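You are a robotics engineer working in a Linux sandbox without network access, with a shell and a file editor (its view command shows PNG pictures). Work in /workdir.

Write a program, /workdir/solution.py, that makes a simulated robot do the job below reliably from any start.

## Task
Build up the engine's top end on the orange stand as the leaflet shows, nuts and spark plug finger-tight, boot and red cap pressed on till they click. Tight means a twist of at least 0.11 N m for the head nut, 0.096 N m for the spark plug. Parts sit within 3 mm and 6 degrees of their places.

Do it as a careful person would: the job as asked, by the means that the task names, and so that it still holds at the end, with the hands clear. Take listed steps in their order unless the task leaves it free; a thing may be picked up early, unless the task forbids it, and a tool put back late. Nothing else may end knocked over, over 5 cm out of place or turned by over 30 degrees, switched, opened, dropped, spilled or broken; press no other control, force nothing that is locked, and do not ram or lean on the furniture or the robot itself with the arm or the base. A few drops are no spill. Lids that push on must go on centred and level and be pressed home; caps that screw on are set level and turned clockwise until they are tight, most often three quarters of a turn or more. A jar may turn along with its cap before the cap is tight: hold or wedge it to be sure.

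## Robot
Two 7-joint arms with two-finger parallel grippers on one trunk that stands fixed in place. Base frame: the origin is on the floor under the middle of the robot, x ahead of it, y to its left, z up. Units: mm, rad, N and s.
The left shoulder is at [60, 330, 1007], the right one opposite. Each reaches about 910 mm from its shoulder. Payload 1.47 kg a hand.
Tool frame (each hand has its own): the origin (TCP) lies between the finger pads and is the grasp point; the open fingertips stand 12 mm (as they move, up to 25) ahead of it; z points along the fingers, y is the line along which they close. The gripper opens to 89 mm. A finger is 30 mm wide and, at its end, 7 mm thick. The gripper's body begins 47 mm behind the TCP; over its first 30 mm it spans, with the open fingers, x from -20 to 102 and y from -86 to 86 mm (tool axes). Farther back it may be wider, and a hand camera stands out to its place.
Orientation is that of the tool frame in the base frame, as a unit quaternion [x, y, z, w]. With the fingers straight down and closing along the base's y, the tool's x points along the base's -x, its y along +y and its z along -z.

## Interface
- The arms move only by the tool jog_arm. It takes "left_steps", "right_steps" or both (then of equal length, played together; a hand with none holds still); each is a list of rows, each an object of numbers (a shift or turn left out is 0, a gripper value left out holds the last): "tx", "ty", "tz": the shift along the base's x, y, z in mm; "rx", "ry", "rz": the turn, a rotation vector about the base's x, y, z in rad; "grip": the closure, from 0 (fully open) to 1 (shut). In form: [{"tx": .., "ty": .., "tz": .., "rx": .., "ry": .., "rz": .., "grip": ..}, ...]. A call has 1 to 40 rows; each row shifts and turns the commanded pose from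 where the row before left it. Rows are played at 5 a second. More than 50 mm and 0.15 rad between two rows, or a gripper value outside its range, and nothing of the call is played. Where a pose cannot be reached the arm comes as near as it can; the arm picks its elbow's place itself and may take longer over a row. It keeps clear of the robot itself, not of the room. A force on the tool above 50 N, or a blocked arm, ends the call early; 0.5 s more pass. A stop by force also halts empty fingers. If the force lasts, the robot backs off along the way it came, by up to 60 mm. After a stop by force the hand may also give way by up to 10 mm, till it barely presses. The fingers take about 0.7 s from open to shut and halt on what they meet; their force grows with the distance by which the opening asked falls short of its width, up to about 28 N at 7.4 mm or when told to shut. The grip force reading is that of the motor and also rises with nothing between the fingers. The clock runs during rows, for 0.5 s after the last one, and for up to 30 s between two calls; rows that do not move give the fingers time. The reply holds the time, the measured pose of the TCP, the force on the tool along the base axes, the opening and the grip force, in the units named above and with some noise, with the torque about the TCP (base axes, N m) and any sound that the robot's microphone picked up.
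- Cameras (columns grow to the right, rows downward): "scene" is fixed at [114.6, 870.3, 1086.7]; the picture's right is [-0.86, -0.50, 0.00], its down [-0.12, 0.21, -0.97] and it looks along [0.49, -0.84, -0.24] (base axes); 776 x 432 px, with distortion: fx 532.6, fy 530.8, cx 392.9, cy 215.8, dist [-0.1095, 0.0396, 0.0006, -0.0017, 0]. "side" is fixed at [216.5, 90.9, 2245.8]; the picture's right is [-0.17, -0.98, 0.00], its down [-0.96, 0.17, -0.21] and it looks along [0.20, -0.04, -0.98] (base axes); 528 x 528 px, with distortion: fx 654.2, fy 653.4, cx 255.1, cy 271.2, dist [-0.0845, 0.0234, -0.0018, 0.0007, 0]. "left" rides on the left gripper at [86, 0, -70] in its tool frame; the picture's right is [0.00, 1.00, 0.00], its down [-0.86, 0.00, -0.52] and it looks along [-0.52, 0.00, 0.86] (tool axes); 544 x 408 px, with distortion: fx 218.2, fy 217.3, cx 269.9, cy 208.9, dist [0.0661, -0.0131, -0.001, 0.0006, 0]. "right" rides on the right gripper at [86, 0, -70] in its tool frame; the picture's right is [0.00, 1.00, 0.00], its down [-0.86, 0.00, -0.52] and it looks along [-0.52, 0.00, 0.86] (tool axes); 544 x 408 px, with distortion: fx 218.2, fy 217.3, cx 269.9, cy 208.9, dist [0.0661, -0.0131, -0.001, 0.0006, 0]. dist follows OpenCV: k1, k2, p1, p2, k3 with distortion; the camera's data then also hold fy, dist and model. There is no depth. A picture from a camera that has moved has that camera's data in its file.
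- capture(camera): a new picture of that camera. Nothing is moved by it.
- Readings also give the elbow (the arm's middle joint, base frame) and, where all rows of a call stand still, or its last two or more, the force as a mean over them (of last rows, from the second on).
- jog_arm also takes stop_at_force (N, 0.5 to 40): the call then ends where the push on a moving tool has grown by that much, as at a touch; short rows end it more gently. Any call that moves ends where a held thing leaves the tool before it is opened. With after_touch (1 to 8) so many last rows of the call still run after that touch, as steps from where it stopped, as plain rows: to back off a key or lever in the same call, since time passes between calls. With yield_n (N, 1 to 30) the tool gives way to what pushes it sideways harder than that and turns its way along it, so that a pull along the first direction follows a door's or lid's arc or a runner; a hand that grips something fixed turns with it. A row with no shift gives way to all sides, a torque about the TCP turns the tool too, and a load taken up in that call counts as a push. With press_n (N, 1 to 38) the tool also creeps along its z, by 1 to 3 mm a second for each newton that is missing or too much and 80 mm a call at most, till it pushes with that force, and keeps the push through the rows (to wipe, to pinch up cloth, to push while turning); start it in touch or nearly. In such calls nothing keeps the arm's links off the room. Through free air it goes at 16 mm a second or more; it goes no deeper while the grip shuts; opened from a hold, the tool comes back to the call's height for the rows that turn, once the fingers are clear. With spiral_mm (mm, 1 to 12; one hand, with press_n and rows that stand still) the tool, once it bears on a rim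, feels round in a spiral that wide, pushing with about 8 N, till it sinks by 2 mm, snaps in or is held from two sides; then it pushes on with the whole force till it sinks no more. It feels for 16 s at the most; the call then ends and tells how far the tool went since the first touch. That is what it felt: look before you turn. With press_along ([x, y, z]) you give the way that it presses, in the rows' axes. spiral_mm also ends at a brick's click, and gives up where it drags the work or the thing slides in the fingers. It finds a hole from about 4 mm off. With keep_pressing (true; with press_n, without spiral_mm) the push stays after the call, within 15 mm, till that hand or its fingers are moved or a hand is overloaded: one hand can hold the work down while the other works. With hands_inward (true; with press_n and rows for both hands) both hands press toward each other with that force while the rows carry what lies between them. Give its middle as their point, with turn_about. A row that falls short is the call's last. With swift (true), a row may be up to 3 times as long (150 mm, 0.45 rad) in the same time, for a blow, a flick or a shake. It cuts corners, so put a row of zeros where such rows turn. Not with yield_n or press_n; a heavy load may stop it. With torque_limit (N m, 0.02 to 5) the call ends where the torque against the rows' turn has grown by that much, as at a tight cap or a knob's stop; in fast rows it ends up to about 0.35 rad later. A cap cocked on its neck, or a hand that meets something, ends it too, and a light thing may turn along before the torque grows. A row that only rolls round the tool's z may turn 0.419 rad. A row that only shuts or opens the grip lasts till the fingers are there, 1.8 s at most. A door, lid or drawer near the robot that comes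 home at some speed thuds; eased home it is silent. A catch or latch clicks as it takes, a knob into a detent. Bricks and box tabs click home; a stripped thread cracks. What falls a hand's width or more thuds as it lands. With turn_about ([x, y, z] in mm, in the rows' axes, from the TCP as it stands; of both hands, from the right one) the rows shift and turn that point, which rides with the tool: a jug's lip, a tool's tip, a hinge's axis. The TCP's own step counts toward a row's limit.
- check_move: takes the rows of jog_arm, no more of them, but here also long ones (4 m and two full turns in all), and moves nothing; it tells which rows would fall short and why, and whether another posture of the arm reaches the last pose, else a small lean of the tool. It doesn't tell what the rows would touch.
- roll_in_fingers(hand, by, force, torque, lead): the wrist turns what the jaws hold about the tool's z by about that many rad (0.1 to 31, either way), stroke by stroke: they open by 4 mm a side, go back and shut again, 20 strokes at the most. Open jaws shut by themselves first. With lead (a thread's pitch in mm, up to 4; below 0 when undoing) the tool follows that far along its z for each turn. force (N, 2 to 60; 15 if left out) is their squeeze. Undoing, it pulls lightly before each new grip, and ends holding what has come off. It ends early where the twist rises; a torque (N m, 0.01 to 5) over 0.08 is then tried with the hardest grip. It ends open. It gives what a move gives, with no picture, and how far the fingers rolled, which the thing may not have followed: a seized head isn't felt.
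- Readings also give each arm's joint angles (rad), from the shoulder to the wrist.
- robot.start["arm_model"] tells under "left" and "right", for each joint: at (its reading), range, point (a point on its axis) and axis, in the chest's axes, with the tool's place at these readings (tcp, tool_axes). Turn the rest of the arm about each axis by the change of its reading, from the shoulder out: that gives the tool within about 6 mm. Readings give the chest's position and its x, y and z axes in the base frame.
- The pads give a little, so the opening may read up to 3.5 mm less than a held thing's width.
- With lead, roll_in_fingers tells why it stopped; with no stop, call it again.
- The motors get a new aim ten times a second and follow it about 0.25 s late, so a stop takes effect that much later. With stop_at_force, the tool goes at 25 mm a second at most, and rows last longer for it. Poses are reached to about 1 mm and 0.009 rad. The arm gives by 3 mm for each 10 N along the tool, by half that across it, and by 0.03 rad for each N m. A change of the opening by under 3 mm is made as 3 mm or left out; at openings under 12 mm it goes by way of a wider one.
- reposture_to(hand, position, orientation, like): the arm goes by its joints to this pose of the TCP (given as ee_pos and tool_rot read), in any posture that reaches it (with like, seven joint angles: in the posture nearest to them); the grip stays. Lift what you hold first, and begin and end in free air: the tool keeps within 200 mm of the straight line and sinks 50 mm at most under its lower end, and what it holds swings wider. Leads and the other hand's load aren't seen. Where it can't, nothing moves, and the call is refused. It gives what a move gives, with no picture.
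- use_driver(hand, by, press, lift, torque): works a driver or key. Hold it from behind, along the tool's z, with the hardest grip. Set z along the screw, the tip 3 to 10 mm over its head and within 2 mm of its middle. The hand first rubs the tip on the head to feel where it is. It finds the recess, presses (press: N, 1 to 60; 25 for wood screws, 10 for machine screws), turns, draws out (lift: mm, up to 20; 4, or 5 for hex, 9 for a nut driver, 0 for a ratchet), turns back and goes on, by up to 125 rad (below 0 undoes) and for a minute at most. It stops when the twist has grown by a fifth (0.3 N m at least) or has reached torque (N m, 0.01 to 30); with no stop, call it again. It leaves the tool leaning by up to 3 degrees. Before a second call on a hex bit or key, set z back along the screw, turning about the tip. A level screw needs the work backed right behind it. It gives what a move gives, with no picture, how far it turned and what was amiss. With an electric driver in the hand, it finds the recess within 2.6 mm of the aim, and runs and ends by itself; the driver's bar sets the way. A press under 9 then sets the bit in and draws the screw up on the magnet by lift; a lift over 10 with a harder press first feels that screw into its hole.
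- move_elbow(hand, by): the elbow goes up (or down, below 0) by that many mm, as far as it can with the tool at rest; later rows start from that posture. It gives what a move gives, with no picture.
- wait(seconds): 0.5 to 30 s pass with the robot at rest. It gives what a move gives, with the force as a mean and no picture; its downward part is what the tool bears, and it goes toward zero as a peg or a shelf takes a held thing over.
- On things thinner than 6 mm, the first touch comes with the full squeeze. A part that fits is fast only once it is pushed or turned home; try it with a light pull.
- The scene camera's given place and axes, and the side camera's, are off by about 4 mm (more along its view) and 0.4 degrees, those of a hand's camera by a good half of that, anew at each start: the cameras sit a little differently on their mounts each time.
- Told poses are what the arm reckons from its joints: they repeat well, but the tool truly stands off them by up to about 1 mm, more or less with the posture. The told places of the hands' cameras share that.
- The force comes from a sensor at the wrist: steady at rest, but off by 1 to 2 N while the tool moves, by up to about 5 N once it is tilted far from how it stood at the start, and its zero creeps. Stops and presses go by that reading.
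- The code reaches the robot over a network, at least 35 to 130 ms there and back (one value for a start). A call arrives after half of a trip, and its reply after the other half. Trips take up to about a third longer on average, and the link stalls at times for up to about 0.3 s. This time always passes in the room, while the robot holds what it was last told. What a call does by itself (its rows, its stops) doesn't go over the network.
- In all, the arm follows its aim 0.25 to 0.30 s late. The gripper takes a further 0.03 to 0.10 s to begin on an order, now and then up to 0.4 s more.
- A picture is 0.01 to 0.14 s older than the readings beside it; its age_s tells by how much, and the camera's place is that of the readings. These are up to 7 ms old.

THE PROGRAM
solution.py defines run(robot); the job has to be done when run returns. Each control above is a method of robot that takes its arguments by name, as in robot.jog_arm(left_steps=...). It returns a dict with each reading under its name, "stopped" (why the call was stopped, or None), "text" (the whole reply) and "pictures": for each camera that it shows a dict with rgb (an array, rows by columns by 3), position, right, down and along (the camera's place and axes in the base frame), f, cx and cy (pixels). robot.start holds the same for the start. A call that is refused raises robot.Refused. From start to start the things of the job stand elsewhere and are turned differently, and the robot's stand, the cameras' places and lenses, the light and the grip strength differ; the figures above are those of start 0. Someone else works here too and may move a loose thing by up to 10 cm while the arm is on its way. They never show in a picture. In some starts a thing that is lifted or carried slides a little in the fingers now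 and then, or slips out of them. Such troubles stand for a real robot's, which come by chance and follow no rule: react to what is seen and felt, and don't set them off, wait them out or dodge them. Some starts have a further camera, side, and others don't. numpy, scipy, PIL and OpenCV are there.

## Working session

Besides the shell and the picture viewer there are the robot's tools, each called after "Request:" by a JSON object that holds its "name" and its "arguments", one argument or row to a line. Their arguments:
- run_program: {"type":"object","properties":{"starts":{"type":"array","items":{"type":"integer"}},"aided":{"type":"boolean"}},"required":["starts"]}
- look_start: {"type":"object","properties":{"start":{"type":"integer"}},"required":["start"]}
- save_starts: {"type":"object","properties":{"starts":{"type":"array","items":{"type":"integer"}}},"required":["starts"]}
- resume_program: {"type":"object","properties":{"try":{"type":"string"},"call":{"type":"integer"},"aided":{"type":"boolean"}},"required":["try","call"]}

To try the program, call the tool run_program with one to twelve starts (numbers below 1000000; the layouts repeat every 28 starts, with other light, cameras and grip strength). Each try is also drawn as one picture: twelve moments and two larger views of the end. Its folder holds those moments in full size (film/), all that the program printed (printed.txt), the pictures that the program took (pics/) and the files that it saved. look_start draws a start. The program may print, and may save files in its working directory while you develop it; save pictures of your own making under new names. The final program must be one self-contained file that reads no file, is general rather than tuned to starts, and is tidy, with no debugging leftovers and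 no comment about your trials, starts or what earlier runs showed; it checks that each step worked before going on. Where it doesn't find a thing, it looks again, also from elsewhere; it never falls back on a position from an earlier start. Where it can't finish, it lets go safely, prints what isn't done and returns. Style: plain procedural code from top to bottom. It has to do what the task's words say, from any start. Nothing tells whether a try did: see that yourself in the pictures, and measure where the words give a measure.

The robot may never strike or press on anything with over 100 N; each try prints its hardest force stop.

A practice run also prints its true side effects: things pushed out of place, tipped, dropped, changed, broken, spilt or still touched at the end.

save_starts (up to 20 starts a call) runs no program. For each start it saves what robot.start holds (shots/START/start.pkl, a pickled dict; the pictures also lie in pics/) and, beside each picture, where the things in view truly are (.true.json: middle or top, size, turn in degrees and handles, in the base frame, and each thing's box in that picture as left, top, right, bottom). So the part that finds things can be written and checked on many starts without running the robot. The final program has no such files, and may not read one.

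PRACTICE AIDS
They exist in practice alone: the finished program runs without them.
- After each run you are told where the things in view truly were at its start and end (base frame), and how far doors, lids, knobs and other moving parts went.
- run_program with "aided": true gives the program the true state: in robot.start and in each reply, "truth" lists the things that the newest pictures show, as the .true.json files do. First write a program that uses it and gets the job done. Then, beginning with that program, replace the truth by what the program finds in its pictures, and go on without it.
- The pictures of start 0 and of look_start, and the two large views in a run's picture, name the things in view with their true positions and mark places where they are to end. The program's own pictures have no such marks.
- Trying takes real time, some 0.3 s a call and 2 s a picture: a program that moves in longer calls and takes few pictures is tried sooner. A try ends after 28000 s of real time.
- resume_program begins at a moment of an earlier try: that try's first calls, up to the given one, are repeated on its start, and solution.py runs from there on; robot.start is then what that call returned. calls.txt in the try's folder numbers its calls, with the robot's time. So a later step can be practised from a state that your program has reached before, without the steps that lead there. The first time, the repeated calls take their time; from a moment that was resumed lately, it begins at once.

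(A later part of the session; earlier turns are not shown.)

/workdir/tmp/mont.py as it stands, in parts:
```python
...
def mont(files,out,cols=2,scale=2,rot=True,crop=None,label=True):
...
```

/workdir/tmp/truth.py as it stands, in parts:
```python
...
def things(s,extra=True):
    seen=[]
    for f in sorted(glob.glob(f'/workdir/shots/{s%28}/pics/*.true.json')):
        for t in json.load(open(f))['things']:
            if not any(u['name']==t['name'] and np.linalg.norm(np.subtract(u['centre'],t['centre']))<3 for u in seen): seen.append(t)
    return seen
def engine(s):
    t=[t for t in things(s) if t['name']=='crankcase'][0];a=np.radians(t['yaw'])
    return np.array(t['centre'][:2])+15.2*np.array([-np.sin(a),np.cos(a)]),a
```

```bash
cd /workdir; ls; ls dev tmp runs
```

```text
dev
pics
runs
shots
solution.py
start0
tmp
dev:
x0.py
x1.py

runs:
003_start1
004_start0
005_start0
006_start0
006_start23
006_start3
006_start5
006_start6
006_start8
007_start0
007_start28
007_start56
008_start0
008_start28
008_start56
008_start84
009_start0
009_start28
009_start56
010_start0
011_start0
012_start0
012_start1
012_start10
012_start11
012_start2
012_start3
012_start4
012_start5
012_start6
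012_start7
012_start8
012_start9
013_start0

tmp:
a.png
b.png
ba.py
c1.py
c2.py
cal.pkl
f1.py
f2.py
geo.py
m1.py
m2.py
m3.py
mont.py
sc.png
side0.png
side12.png
side24.png
tab.py
truth.py
```

```bash
cd /workdir; cat dev/x1.py; cat tmp/geo.py; cat tmp/truth.py; cat tmp/mont.py
```

```text
import numpy as np, cv2, pickle, os, time
from scipy.spatial.transform import Rotation as Rot
np.set_printoptions(precision=2,suppress=True,linewidth=200)
S={};RB=[None]
LOG=open('log.txt','a',buffering=1)
def log(*a): print(*a,file=LOG)
def upd(r):
    S.update({k:v for k,v in r.items() if k!='pictures'}); return r
def pose(h): return np.array(S[h+'_ee_pos']), Rot.from_quat(S[h+'_tool_rot']).as_matrix()
def rz(a): return Rot.from_euler('z',a,degrees=True).as_matrix()
def ry(a): return Rot.from_euler('y',a,degrees=True).as_matrix()
DOWN=np.diag([-1.,1,-1])
def tool(camaz,lean=0):
    "camera toward azimuth camaz; lean>0: camera on top"
    return rz(camaz)@ry(-lean)@np.diag([1.,-1,-1])
def extra(r):
    return ' | '.join(l for l in r['text'].split('\n') if not l.startswith(('left_','right_','time','chest','left joints','right joints'))).split('; the commanded')[0]
def show(h,r,tag=''):
    log(tag,S['time'],pose(h)[0],'F',S[h+'_ft_force'],'M',S[h+'_moment'],'op',S[h+'_opening'],S[h+'_gripper_force'],extra(r))
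def jog(h,rows,tag='',**kw):
    r=upd(RB[0].jog_arm(**{h+'_steps':rows},**kw))
    if tag is not None: show(h,r,tag)
    return r
def row(d=(0,0,0),w=(0,0,0),**k): return dict(zip(('tx','ty','tz','rx','ry','rz'),map(float,np.r_[d,w])),**k)
def move(h,p,R=None,op=None,step=45,tag=None,**kw):
    p0,R0=pose(h)
    if R is None: R=R0
    if p is None: p=p0
    d=np.array(p,float)-p0; w=Rot.from_matrix(R@R0.T).as_rotvec()
    n=int(min(40,max(1,np.ceil(np.linalg.norm(d)/step),np.ceil(np.linalg.norm(w)/0.14))))
    rw=row(d/n,w/n)
    if op is not None: rw['grip']=float(np.clip(1-op/89,0,1))
    r=jog(h,[rw]*n,tag,**kw)
    e=pose(h)[0]-p
    if np.linalg.norm(e)>8 and tag is None: show(h,r,f'SHORT {e} {S[h+"_joint angles"]}')
    return r
def fine(h,p,R=None):
    R=pose(h)[1] if R is None else R
    move(h,p,R);move(h,p,R)
def rel(h,d,**kw): return move(h,pose(h)[0]+d,**kw)
def grip(h,op,tag='grip'): return jog(h,[{'grip':float(np.clip(1-op/89,0,1))}],tag)
def cap(c): return RB[0].capture(camera=c)['pictures'][c]
def wait(h,tag='wait'):
    r=upd(RB[0].wait(seconds=0.5));show(h,r,tag)
def tip(op): return 25-13*(op/89)**2
def truth(n): return [t for t in RB[0].capture(camera='side')['truth'] if t['name']==n]
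def turn(h,p,azs,lean=0):
    for a in azs[:-1]: move(h,p,tool(a))
    move(h,p,tool(azs[-1],lean))
ENG=[678.0,-9.4,-84.]
def engine(x,y,z=0): return np.r_[ENG[:2],z]+rz(ENG[2])@[x,y,0]
def q(R): return [float(v) for v in Rot.from_matrix(R).as_quat()]
def repost(h,p,R):
    r=upd(RB[0].reposture_to(hand=h,position=[float(v) for v in p],orientation=q(R)));show(h,r,'repost');log(S[h+'_joint angles'])
def tr(*names):
    T=RB[0].capture(camera='side')['truth']
    for t in T:
        if t['name'] in names: log('   T',t['name'],t['centre'],t['yaw'],t['tilt'],t['foot_top_z'])
    return [t for t in T if t['name'] in names]
def drag(d):
    L='left';move('right',[400,-350,1080])
    turn(L,[560,50,1000],[270,6],10)
    R=tool(6,10);p=engine(0,0,858)
    grip(L,62,None);fine(L,engine(0,0,945),R);move(L,p,R,step=10,stop_at_force=8)
    grip(L,0,None);rel(L,d,step=10);grip(L,62,None);ENG[:2]=pose(L)[0][:2];rel(L,[0,0,110]);log('engine',ENG);tr('crankcase')

import numpy as np, cv2, pickle, json
def K(p): return np.array([[p['f'],0,p['cx']],[0,p['fy'],p['cy']],[0,0,1.]])
def Rc(p): return np.array([p['right'],p['down'],p['along']],float)
def rays(p,uv):
    n=cv2.undistortPoints(np.asarray(uv,float).reshape(-1,1,2),K(p),np.asarray(p['dist'],float)).reshape(-1,2)
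    d=np.c_[n,np.ones(len(n))]@Rc(p)
    return d/np.linalg.norm(d,axis=1,keepdims=True)
def onz(p,uv,z):
    d=rays(p,uv); o=np.asarray(p['position'],float)
    return o+d*((z-o[2])/d[:,2])[:,None]
def proj(p,P):
    c=(np.asarray(P,float).reshape(-1,3)-p['position'])@Rc(p).T
    return cv2.projectPoints(c,np.zeros(3),np.zeros(3),K(p),np.asarray(p['dist'],float))[0].reshape(-1,2)
def tri(obs):
    A=np.zeros((3,3));b=np.zeros(3)
    for p,uv in obs:
        d=rays(p,[uv])[0];M=np.eye(3)-np.outer(d,d);A+=M;b+=M@np.asarray(p['position'],float)
    return np.linalg.solve(A,b)
def start(s): return pickle.load(open(f'/workdir/shots/{s}/start.pkl','rb'))
def load(png):
    p=json.load(open(png[:-4]+'.json'))
    for k in ('position','right','down','along','dist'): p[k]=np.array(p[k],float)
    p['rgb']=cv2.imread(png)[:,:,::-1].copy()
    return p
def plane(p,o,ex,ey,hw,hh,sc,grid=10):
    """picture resampled on the plane through o, ex to the right, ey up"""
    u=np.arange(-hw*sc,hw*sc+1)/sc;v=np.arange(hh*sc,-hh*sc-1,-1)/sc
    U,V=np.meshgrid(u,v);P=np.array(o)+U[...,None]*np.array(ex)+V[...,None]*np.array(ey)
    uv=proj(p,P.reshape(-1,3)).reshape(*U.shape,2).astype(np.float32)
    im=cv2.remap(p['rgb'][:,:,::-1],uv[...,0],uv[...,1],cv2.INTER_CUBIC)
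    im=(255*(im/255.)**0.8).astype(np.uint8)
    if grid:
        o2=im.copy()
        for k in range(-(hw//grid)*grid,hw+1,grid):
            x=int((k+hw)*sc);cv2.line(o2,(x,0),(x,im.shape[0]),(255,255,0),1);cv2.putText(im,str(k),(x+2,12),0,.4,(255,0,255),1)
        for k in range(-(hh//grid)*grid,hh+1,grid):
            y=int((hh-k)*sc);cv2.line(o2,(0,y),(im.shape[1],y),(255,255,0),1);cv2.putText(im,str(k),(0,y-2),0,.4,(255,0,255),1)
        im=cv2.addWeighted(im,.7,o2,.3,0)
    return im
def ax(a): a=np.radians(a);return np.array([np.cos(a),np.sin(a),0]),np.array([-np.sin(a),np.cos(a),0])
import json,glob,numpy as np
def things(s,extra=True):
    seen=[]
    for f in sorted(glob.glob(f'/workdir/shots/{s%28}/pics/*.true.json')):
        for t in json.load(open(f))['things']:
            if not any(u['name']==t['name'] and np.linalg.norm(np.subtract(u['centre'],t['centre']))<3 for u in seen): seen.append(t)
    return seen
def engine(s):
    t=[t for t in things(s) if t['name']=='crankcase'][0];a=np.radians(t['yaw'])
    return np.array(t['centre'][:2])+15.2*np.array([-np.sin(a),np.cos(a)]),a
import cv2,numpy as np,sys
def mont(files,out,cols=2,scale=2,rot=True,crop=None,label=True):
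    ims=[]
    for f in files:
        im=cv2.imread(f) if isinstance(f,str) else f
        if crop: im=im[crop[1]:crop[3],crop[0]:crop[2]]
        if rot: im=im[::-1,::-1]
        im=cv2.resize(im,None,fx=scale,fy=scale,interpolation=cv2.INTER_CUBIC)
        if label and isinstance(f,str): cv2.putText(im,f.split('/')[-1][:-4],(4,16),0,0.55,(255,0,255),2)
        ims.append(im)
    h=max(i.shape[0] for i in ims);w=max(i.shape[1] for i in ims)
    ims=[cv2.copyMakeBorder(i,0,h-i.shape[0],0,w-i.shape[1],0) for i in ims]
    while len(ims)%cols: ims.append(ims[0]*0)
    cv2.imwrite(out,np.vstack([np.hstack(ims[i:i+cols]) for i in range(0,len(ims),cols)]))
```

```bash
cd /workdir; cat solution.py | tail -80; ls runs/012_start0 runs/012_start0/pics; cat tmp/f2.py; cat tmp/ba.py | head -80
```

```text
DOWN=np.diag([-1.,1,-1])
def tool(camaz,lean=0):
    "camera toward azimuth camaz; lean>0: camera on top"
    return rz(camaz)@ry(-lean)@np.diag([1.,-1,-1])
def extra(r):
    return ' | '.join(l for l in r['text'].split('\n') if not l.startswith(('left_','right_','time','chest','left joints','right joints'))).split('; the commanded')[0]
def show(h,r,tag=''):
    log(tag,S['time'],pose(h)[0],'F',S[h+'_ft_force'],'M',S[h+'_moment'],'op',S[h+'_opening'],S[h+'_gripper_force'],extra(r))
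def jog(h,rows,tag='',**kw):
    r=upd(RB[0].jog_arm(**{h+'_steps':rows},**kw))
    if tag is not None: show(h,r,tag)
    return r
def row(d=(0,0,0),w=(0,0,0),**k): return dict(zip(('tx','ty','tz','rx','ry','rz'),map(float,np.r_[d,w])),**k)
def move(h,p,R=None,op=None,step=45,tag=None,**kw):
    p0,R0=pose(h)
    if R is None: R=R0
    if p is None: p=p0
    d=np.array(p,float)-p0; w=Rot.from_matrix(R@R0.T).as_rotvec()
    n=int(min(40,max(1,np.ceil(np.linalg.norm(d)/step),np.ceil(np.linalg.norm(w)/0.14))))
    rw=row(d/n,w/n)
    if op is not None: rw['grip']=float(np.clip(1-op/89,0,1))
    r=jog(h,[rw]*n,tag,**kw)
    e=pose(h)[0]-p
    if np.linalg.norm(e)>8 and tag is None: show(h,r,f'SHORT {e} {S[h+"_joint angles"]}')
    return r
def fine(h,p,R=None):
    R=pose(h)[1] if R is None else R
    move(h,p,R);move(h,p,R)
def rel(h,d,**kw): return move(h,pose(h)[0]+d,**kw)
def grip(h,op,tag='grip'): return jog(h,[{'grip':float(np.clip(1-op/89,0,1))}],tag)
def cap(c): return RB[0].capture(camera=c)['pictures'][c]
def wait(h,tag='wait'):
    r=upd(RB[0].wait(seconds=0.5));show(h,r,tag)
def tip(op): return 25-13*(op/89)**2
def truth(n): return [t for t in RB[0].capture(camera='side')['truth'] if t['name']==n]
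def turn(h,p,azs,lean=0):
    for a in azs[:-1]: move(h,p,tool(a))
    move(h,p,tool(azs[-1],lean))
ENG=[678.0,-9.4,-84.]
def engine(x,y,z=0): return np.r_[ENG[:2],z]+rz(ENG[2])@[x,y,0]
def q(R): return [float(v) for v in Rot.from_matrix(R).as_quat()]
def repost(h,p,R):
    r=upd(RB[0].reposture_to(hand=h,position=[float(v) for v in p],orientation=q(R)));show(h,r,'repost');log(S[h+'_joint angles'])
def tr(*names):
    T=RB[0].capture(camera='side')['truth']
    for t in T:
        if t['name'] in names: log('   T',t['name'],t['centre'],t['yaw'],t['tilt'],t['foot_top_z'])
    return [t for t in T if t['name'] in names]
def drag(d):
    L='left';move('right',[400,-350,1080])
    turn(L,[560,50,1000],[270,6],10)
    R=tool(6,10);p=engine(0,0,858)
    grip(L,62,None);fine(L,engine(0,0,945),R);move(L,p,R,step=10,stop_at_force=8)
    grip(L,0,None);rel(L,d,step=10);grip(L,62,None);ENG[:2]=pose(L)[0][:2];rel(L,[0,0,110]);log('engine',ENG);tr('crankcase')

def down(h,z,f=2.5,step=3,tag='down'): return move(h,np.r_[pose(h)[0][:2],z],step=step,stop_at_force=f,tag=tag)
def screw(p,op,lim):
    L='left';R=tool(-30);move(L,p+[0,0,60],R);grip(L,op,None);fine(L,p+[0,0,40],R);down(L,p[2],3,5)
    for i in range(10):
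        a=2.7-S['left_joint angles'][6];n=int(np.ceil(abs(a)/0.418))
        if i%2: 
            n=int(np.ceil(abs(a)/0.6))
            try: jog(L,[row(w=(0,0,a/n))]*n,'back swift',swift=True)
            except RB[0].Refused as e:
                log(e);n=int(np.ceil(abs(a)/0.418));jog(L,[row(w=(0,0,a/n))]*n,'back')
        else: jog(L,[row(w=(0,0,a/n))]*n,'back')
        log(S['left_joint angles']);grip(L,0,'shut')
        r=jog(L,[row(w=(0,0,-0.415))]*13,'fwd',torque_limit=lim);log(S['left_joint angles'],time.time()-T0)
        if r['stopped']: break
        grip(L,op,None)
    for i in range(4): jog(L,[row(w=(0,0,-0.05))]*3,'more')
    grip(L,op);tr('head nut','spark plug');rel(L,[0,0,60])
T0=time.time()
def run(robot):
    RB[0]=robot;upd(robot.wait(seconds=0.5))
    L,Rr='left','right';ENG[:]=[592.4,-5.7,-85.6]
    move(L,engine(0,0,1020),tool(-30))
    screw(engine(32,-32,907.5+25),23,0.12)
    move(L,engine(0,0,1020),tool(-30))
    screw(engine(0,0,908.5+25),27,0.12)
runs/012_start0:
calls.txt
film
film.png
log.txt
pics
printed.txt
solution.py

runs/012_start0/pics:
000_left.json
000_left.png
000_right.json
000_right.png
000_scene.json
000_scene.png
000_side.json
000_side.png
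005_left.json
005_left.png
008_left.json
008_left.png
010_left.json
010_left.png
013_left.json
013_left.png
016_left.json
016_left.png
019_left.json
019_left.png
023_right.json
023_right.png
025_right.json
025_right.png
028_right.json
028_right.png
030_right.json
030_right.png
import sys;sys.path.insert(0,'tmp')
from geo import *
import glob,pickle
from scipy.spatial.transform import Rotation as Rot
cal=pickle.load(open('tmp/cal.pkl','rb'))
def toolcam(p,c=np.zeros(6)):
    a=np.radians(31.0);R=np.array([[0,1,0],[-np.cos(a),0,-np.sin(a)],[-np.sin(a),0,np.cos(a)]])
    q=dict(p);q['position']=np.array([86,0,-70.])+R.T@c[:3];q['right'],q['down'],q['along']=Rot.from_rotvec(c[3:6]).as_matrix().T@R;return q
if __name__=='__main__':
    s=start(0);p=s['pictures']['left'];R=Rot.from_quat(s['left_tool_rot']).as_matrix();print((p['position']-np.array(s['left_ee_pos']))@R,Rc(p)@R)
    for k in cal: print(k,cal[k][:3].round(2),np.degrees(cal[k][3:]).round(2))
    ims=[]
    for s in (0,8):
        P=[load(f) for f in sorted(glob.glob(f'runs/012_start{s}/pics/0*left.png'))]
        m=np.max([p['rgb'] for p in P],0);q=toolcam(P[0],cal[(s,'left')]);q['rgb']=m
        im=cv2.resize(m[230:408,0:272,::-1],None,fx=5,fy=5,interpolation=cv2.INTER_CUBIC);im=(255*(im/255.)**0.6).astype(np.uint8)
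        def L(a,b,c=(0,0,255)):
            uv=(proj(q,np.linspace(a,b,10))-[0,230]+.5)*5-.5;cv2.polylines(im,[uv.round().astype(np.int32)],False,c,1)
        h=-44.4
        for x in (-16,16):
            L((x,h,-30),(x,h,12));L((x,h-7,-30),(x,h-7,12),(0,255,0))
        L((-16,h,12),(16,h,12));L((16,h-12,-25),(16,h-12,3),(255,0,0))
        ims.append(im)
    cv2.imwrite('tmp/a.png',np.vstack(ims))
from geo import *
import glob,sys
from scipy.spatial.transform import Rotation as Rot
from scipy.optimize import least_squares
def corr(p,c):
    q=dict(p);R=Rc(p)
    R2=Rot.from_rotvec(c[3:6]).as_matrix().T@R
    q['position']=p['position']+R.T@c[:3]
    q['right'],q['down'],q['along']=R2
    return q
def fingermask(im):
    m=np.full(im.shape[:2],255,np.uint8)
    cv2.fillPoly(m,[np.array([[0,408],[0,385],[60,340],[150,245],[195,245],[200,300],[150,408]]),np.array([[544,408],[544,385],[484,340],[394,245],[349,245],[344,300],[394,408]])],0)
    m[385:]=0
    return m
def calib(files):
    P=[load(f) for f in files]
    sift=cv2.SIFT_create(3000,contrastThreshold=0.015)
    F=[]
    for p in P:
        g=cv2.cvtColor(p['rgb'],cv2.COLOR_RGB2GRAY)
        k,d=sift.detectAndCompute(g,fingermask(g))
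        F.append((np.array([a.pt for a in k])-0.25,d))
    bf=cv2.BFMatcher();M=[]
    for i in range(len(P)):
        for j in range(i):
            b=P[i]['position']-P[j]['position']
            if np.linalg.norm(b)<15: continue
            m=[a for a,c in bf.knnMatch(F[i][1],F[j][1],k=2) if a.distance<0.7*c.distance]
            if not m: continue
            ui=F[i][0][[a.queryIdx for a in m]];uj=F[j][0][[a.trainIdx for a in m]]
            di=rays(P[i],ui);dj=rays(P[j],uj)
            n=np.cross(b,dj);n/=np.linalg.norm(n,axis=1)[:,None]
            ok=abs((n*di).sum(1))<0.04
            if ok.sum()>5: M.append((i,j,di[ok]@Rc(P[i]).T,dj[ok]@Rc(P[j]).T))
    def res(c):
        Q=[corr(p,c) for p in P];out=[]
        for i,j,a,b_ in M:
            b=Q[i]['position']-Q[j]['position'];di=a@Rc(Q[i]);dj=b_@Rc(Q[j])
            out.append(218*(np.cross(b,dj)*di).sum(1)/np.sqrt((np.cross(b,dj)**2).sum(1)+(np.cross(b,di)**2).sum(1)))
        return np.concatenate(out)
    s=least_squares(res,np.zeros(6),loss='cauchy',f_scale=0.4,x_scale=[1,1,1,.005,.005,.005])
    r=res(s.x);cov=np.linalg.inv(s.jac.T@s.jac)*0.3**2
    print(len(r),np.median(abs(res(np.zeros(6)))).round(2),np.median(abs(r)).round(2),s.x[:3].round(2),np.degrees(s.x[3:]).round(2),'sd',np.sqrt(np.diag(cov))[:3].round(2))
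    return s.x
if __name__=='__main__':
    C={}
    for h in ('left','right'):
        C[0,h]=calib(sorted(glob.glob(f'/workdir/runs/00[456]_start0/pics/*{h}.png')))
    for s in (0,3,5,6,8,23):
        c=calib(sorted(glob.glob(f'/workdir/runs/006_start{s}/pics/*left.png')))
        if s: C[s,'left']=c
    pickle.dump(C,open('cal.pkl','wb'))
```

View /workdir/start0/pics/000_side.png

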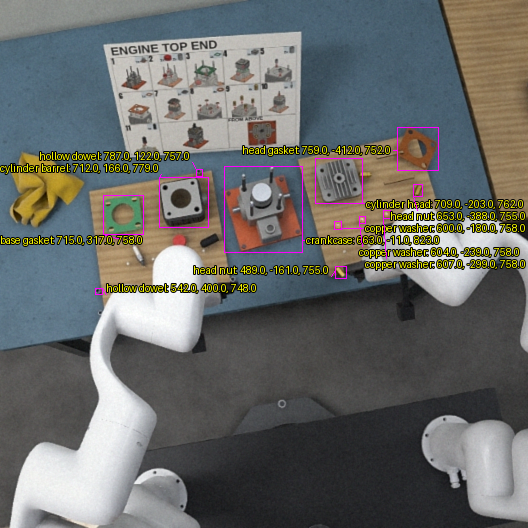

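View /workdir/start0/pics/000_scene.png

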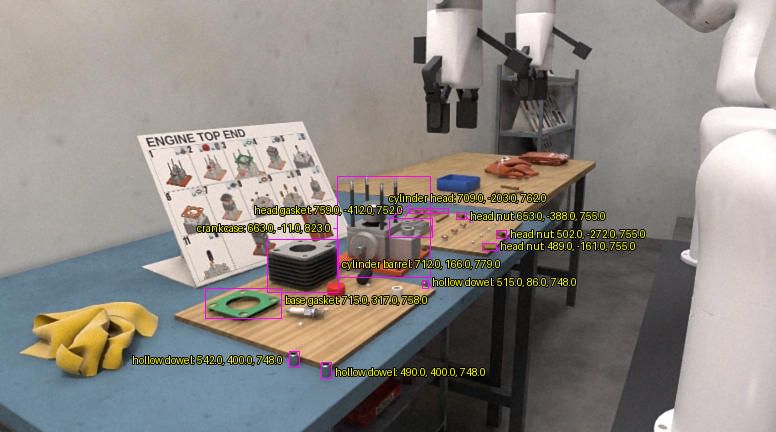

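```bash
cd /workdir; python -c "
import sys;sys.path.insert(0,'tmp')
from mont import *;import glob
mont(sorted(glob.glob('runs/012_start5/pics/0[0-9][1-9]_*t.png')+glob.glob('runs/012_start5/pics/0[1-9]0_*t.png')),'tmp/a.png',3,1.1)
from truth import *
import collections
for s in (5,8,1):
    print(s,engine(s))
    for t in things(s): print('  ',t['name'],t['centre'],t['yaw'],t['tilt'],t['foot_top_z'],t.get('size'))
print(things(5)[0])
"; cat runs/012_start5/solution.py | tail -40
```

```text
5 (array([684.83702644,  91.9397016 ]), np.float64(1.6406094968746698))
   crankcase [700.0, 93.0, 823.0] 94.0 0 [740.0, 907.0] [150.0, 154.0, 167.0]
   base gasket [815.0, 417.0, 758.0] -90.0 0 [757.0, 758.0] [86.0, 86.0, 2.0]
   cylinder barrel [690.0, 507.0, 777.0] 164.0 8 [739.0, 815.0] [104.0, 92.0, 60.0]
   hollow dowel [775.0, 341.0, 757.0] -163.0 0 [749.0, 765.0] [12.0, 12.0, 16.0]
   hollow dowel [608.0, 351.0, 757.0] 180.0 0 [749.0, 765.0] [12.0, 12.0, 16.0]
   hollow dowel [629.0, 208.0, 757.0] 122.0 0 [749.0, 765.0] [12.0, 12.0, 16.0]
   hollow dowel [728.0, 418.0, 757.0] -139.0 0 [749.0, 765.0] [12.0, 12.0, 16.0]
   head gasket [784.0, -337.0, 750.0] 70.0 11 [740.0, 760.0] [86.0, 86.0, 2.0]
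   cylinder head [812.0, -112.0, 762.0] -90.0 0 [749.0, 775.0] [94.0, 94.0, 26.0]
   copper washer [705.0, -82.0, 758.0] -90.0 0 [757.0, 759.0] [17.0, 17.0, 2.0]
   copper washer [705.0, -142.0, 758.0] -90.0 0 [757.0, 759.0] [17.0, 17.0, 2.0]
   copper washer [705.0, -202.0, 758.0] -90.0 0 [757.0, 759.0] [17.0, 17.0, 2.0]
   copper washer [705.0, -262.0, 758.0] -90.0 0 [757.0, 759.0] [17.0, 17.0, 2.0]
   head nut [761.0, -25.0, 753.0] 3.0 59 [740.0, 765.0] [15.0, 13.0, 27.0]
   head nut [581.0, -215.0, 746.0] -178.0 90 [737.0, 756.0] [15.0, 13.0, 27.0]
   head nut [665.0, -317.0, 755.0] -131.0 90 [749.0, 762.0] [15.0, 13.0, 27.0]
8 (array([596.2, 174. ]), np.float64(-1.5707963267948966))
   crankcase [581.0, 174.0, 823.0] -90.0 0 [740.0, 907.0] [150.0, 154.0, 167.0]
   base gasket [615.0, 529.0, 758.0] -90.0 0 [757.0, 758.0] [86.0, 86.0, 2.0]
   cylinder barrel [570.0, 410.0, 779.0] 86.0 0 [749.0, 809.0] [104.0, 92.0, 60.0]
   hollow dowel [477.0, 570.0, 757.0] -136.0 0 [749.0, 765.0] [12.0, 12.0, 16.0]
   hollow dowel [633.0, 285.0, 746.0] 180.0 90 [738.0, 754.0] [12.0, 12.0, 16.0]
   hollow dowel [546.0, 548.0, 757.0] -131.0 0 [749.0, 765.0] [12.0, 12.0, 16.0]
   hollow dowel [438.0, 582.0, 757.0] 15.0 0 [749.0, 765.0] [12.0, 12.0, 16.0]
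   head gasket [551.0, -209.0, 754.0] 149.0 12 [741.0, 767.0] [86.0, 86.0, 2.0]
   cylinder head [615.0, -9.0, 762.0] -90.0 0 [749.0, 775.0] [94.0, 94.0, 26.0]
   copper washer [508.0, 22.0, 758.0] -90.0 0 [757.0, 759.0] [17.0, 17.0, 2.0]
   copper washer [508.0, -38.0, 758.0] -90.0 0 [757.0, 759.0] [17.0, 17.0, 2.0]
   copper washer [508.0, -98.0, 758.0] -90.0 0 [757.0, 759.0] [17.0, 17.0, 2.0]
   copper washer [508.0, -158.0, 758.0] -90.0 0 [757.0, 759.0] [17.0, 17.0, 2.0]
   head nut [423.0, 115.0, 746.0] 76.0 90 [740.0, 753.0] [15.0, 13.0, 27.0]
   head nut [394.0, -34.0, 755.0] -172.0 90 [749.0, 762.0] [15.0, 13.0, 27.0]
   head nut [632.0, -189.0, 755.0] -171.0 90 [749.0, 762.0] [15.0, 13.0, 27.0]
1 (array([737.17916893,  19.20449347]), np.float64(-1.6231562043547265))
   crankcase [722.0, 20.0, 823.0] -93.0 0 [740.0, 907.0] [150.0, 154.0, 167.0]
   base gasket [740.0, 363.0, 757.0] -16.0 8 [749.0, 765.0] [86.0, 86.0, 2.0]
   cylinder barrel [762.0, 216.0, 779.0] -90.0 0 [749.0, 809.0] [104.0, 92.0, 60.0]
   hollow dowel [666.0, 451.0, 748.0] -157.0 0 [740.0, 756.0] [12.0, 12.0, 16.0]
   hollow dowel [617.0, 270.0, 757.0] 41.0 0 [749.0, 765.0] [12.0, 12.0, 16.0]
   hollow dowel [543.0, 190.0, 757.0] -106.0 0 [749.0, 765.0] [12.0, 12.0, 16.0]
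   hollow dowel [608.0, 87.0, 748.0] 27.0 0 [740.0, 756.0] [12.0, 12.0, 16.0]
   head gasket [773.0, -363.0, 754.0] -42.0 12 [741.0, 768.0] [86.0, 86.0, 2.0]
   cylinder head [746.0, -193.0, 762.0] 102.0 0 [749.0, 775.0] [94.0, 94.0, 26.0]
   copper washer [663.0, -132.0, 758.0] -91.0 0 [757.0, 759.0] [17.0, 17.0, 2.0]
   copper washer [662.0, -192.0, 758.0] -91.0 0 [757.0, 759.0] [17.0, 17.0, 2.0]
   copper washer [662.0, -252.0, 758.0] -91.0 0 [757.0, 759.0] [17.0, 17.0, 2.0]
   copper washer [661.0, -312.0, 758.0] -91.0 0 [757.0, 759.0] [17.0, 17.0, 2.0]
   head nut [533.0, 15.0, 746.0] 96.0 90 [740.0, 753.0] [15.0, 13.0, 27.0]
   head nut [574.0, -162.0, 755.0] -141.0 90 [749.0, 762.0] [15.0, 13.0, 27.0]
   head nut [657.0, -422.0, 746.0] 11.0 90 [740.0, 753.0] [15.0, 13.0, 27.0]
{'name': 'crankcase', 'centre': [700.0, 93.0, 823.0], 'size': [150.0, 154.0, 167.0], 'yaw': 94.0, 'tilt': 0, 'foot_top_z': [740.0, 907.0], 'box': [177, 229, 254, 333]}
    r=upd(RB[0].wait(seconds=0.5));show(h,r,tag)
def tip(op): return 25-13*(op/89)**2
def truth(n): return [t for t in RB[0].capture(camera='side')['truth'] if t['name']==n]
def turn(h,p,azs,lean=0):
    for a in azs[:-1]: move(h,p,tool(a))
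    move(h,p,tool(azs[-1],lean))
ENG=[678.0,-9.4,-84.]
def engine(x,y,z=0): return np.r_[ENG[:2],z]+rz(ENG[2])@[x,y,0]
def q(R): return [float(v) for v in Rot.from_matrix(R).as_quat()]
def repost(h,p,R):
    r=upd(RB[0].reposture_to(hand=h,position=[float(v) for v in p],orientation=q(R)));show(h,r,'repost');log(S[h+'_joint angles'])
def tr(*names):
    T=RB[0].capture(camera='side')['truth']
    for t in T:
        if t['name'] in names: log('   T',t['name'],t['centre'],t['yaw'],t['tilt'],t['foot_top_z'])
    return [t for t in T if t['name'] in names]
def drag(d):
    L='left';move('right',[400,-350,1080])
    turn(L,[560,50,1000],[270,6],10)
    R=tool(6,10);p=engine(0,0,858)
    grip(L,62,None);fine(L,engine(0,0,945),R);move(L,p,R,step=10,stop_at_force=8)
    grip(L,0,None);rel(L,d,step=10);grip(L,62,None);ENG[:2]=pose(L)[0][:2];rel(L,[0,0,110]);log('engine',ENG);tr('crankcase')

def look(h,cx,cy,z):
    sh=np.array([60,330 if h=='left' else -330]);v=np.array([cx,cy])-sh
    n=np.linalg.norm(v);az=np.degrees(np.arctan2(v[1],v[0]))*0.5
    v*=min(1,830/n);R=tool(az,31)
    p=np.r_[sh+v,z+104]-R@[86,0,-70]
    move(h,p,R);cap(h)
def run(robot):
    RB[0]=robot;upd(robot.start)
    c=[t for t in robot.start['truth'] if t['name']=='crankcase'][0]['centre']
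    L,Rr='left','right'
    move(Rr,[400,-380,1030],tool(90));move(L,[400,380,1030],tool(270))
    for dx,dy,z in ((-170,380,930),(40,380,870),(40,190,870),(-170,190,870),(-170,190,935),(-140,0,935),(30,0,935)):
        if dx==-170 and dy==190 and z==935: rel(L,[0,0,65]);continue
        look(L,c[0]+dx,c[1]+dy,z)
    move(L,[400,380,1030],tool(0))
    for dx,dy,z in ((-170,-380,900),(40,-380,870),(40,-190,870),(-170,-190,870)):
        look(Rr,c[0]+dx,c[1]+dy,z)
```

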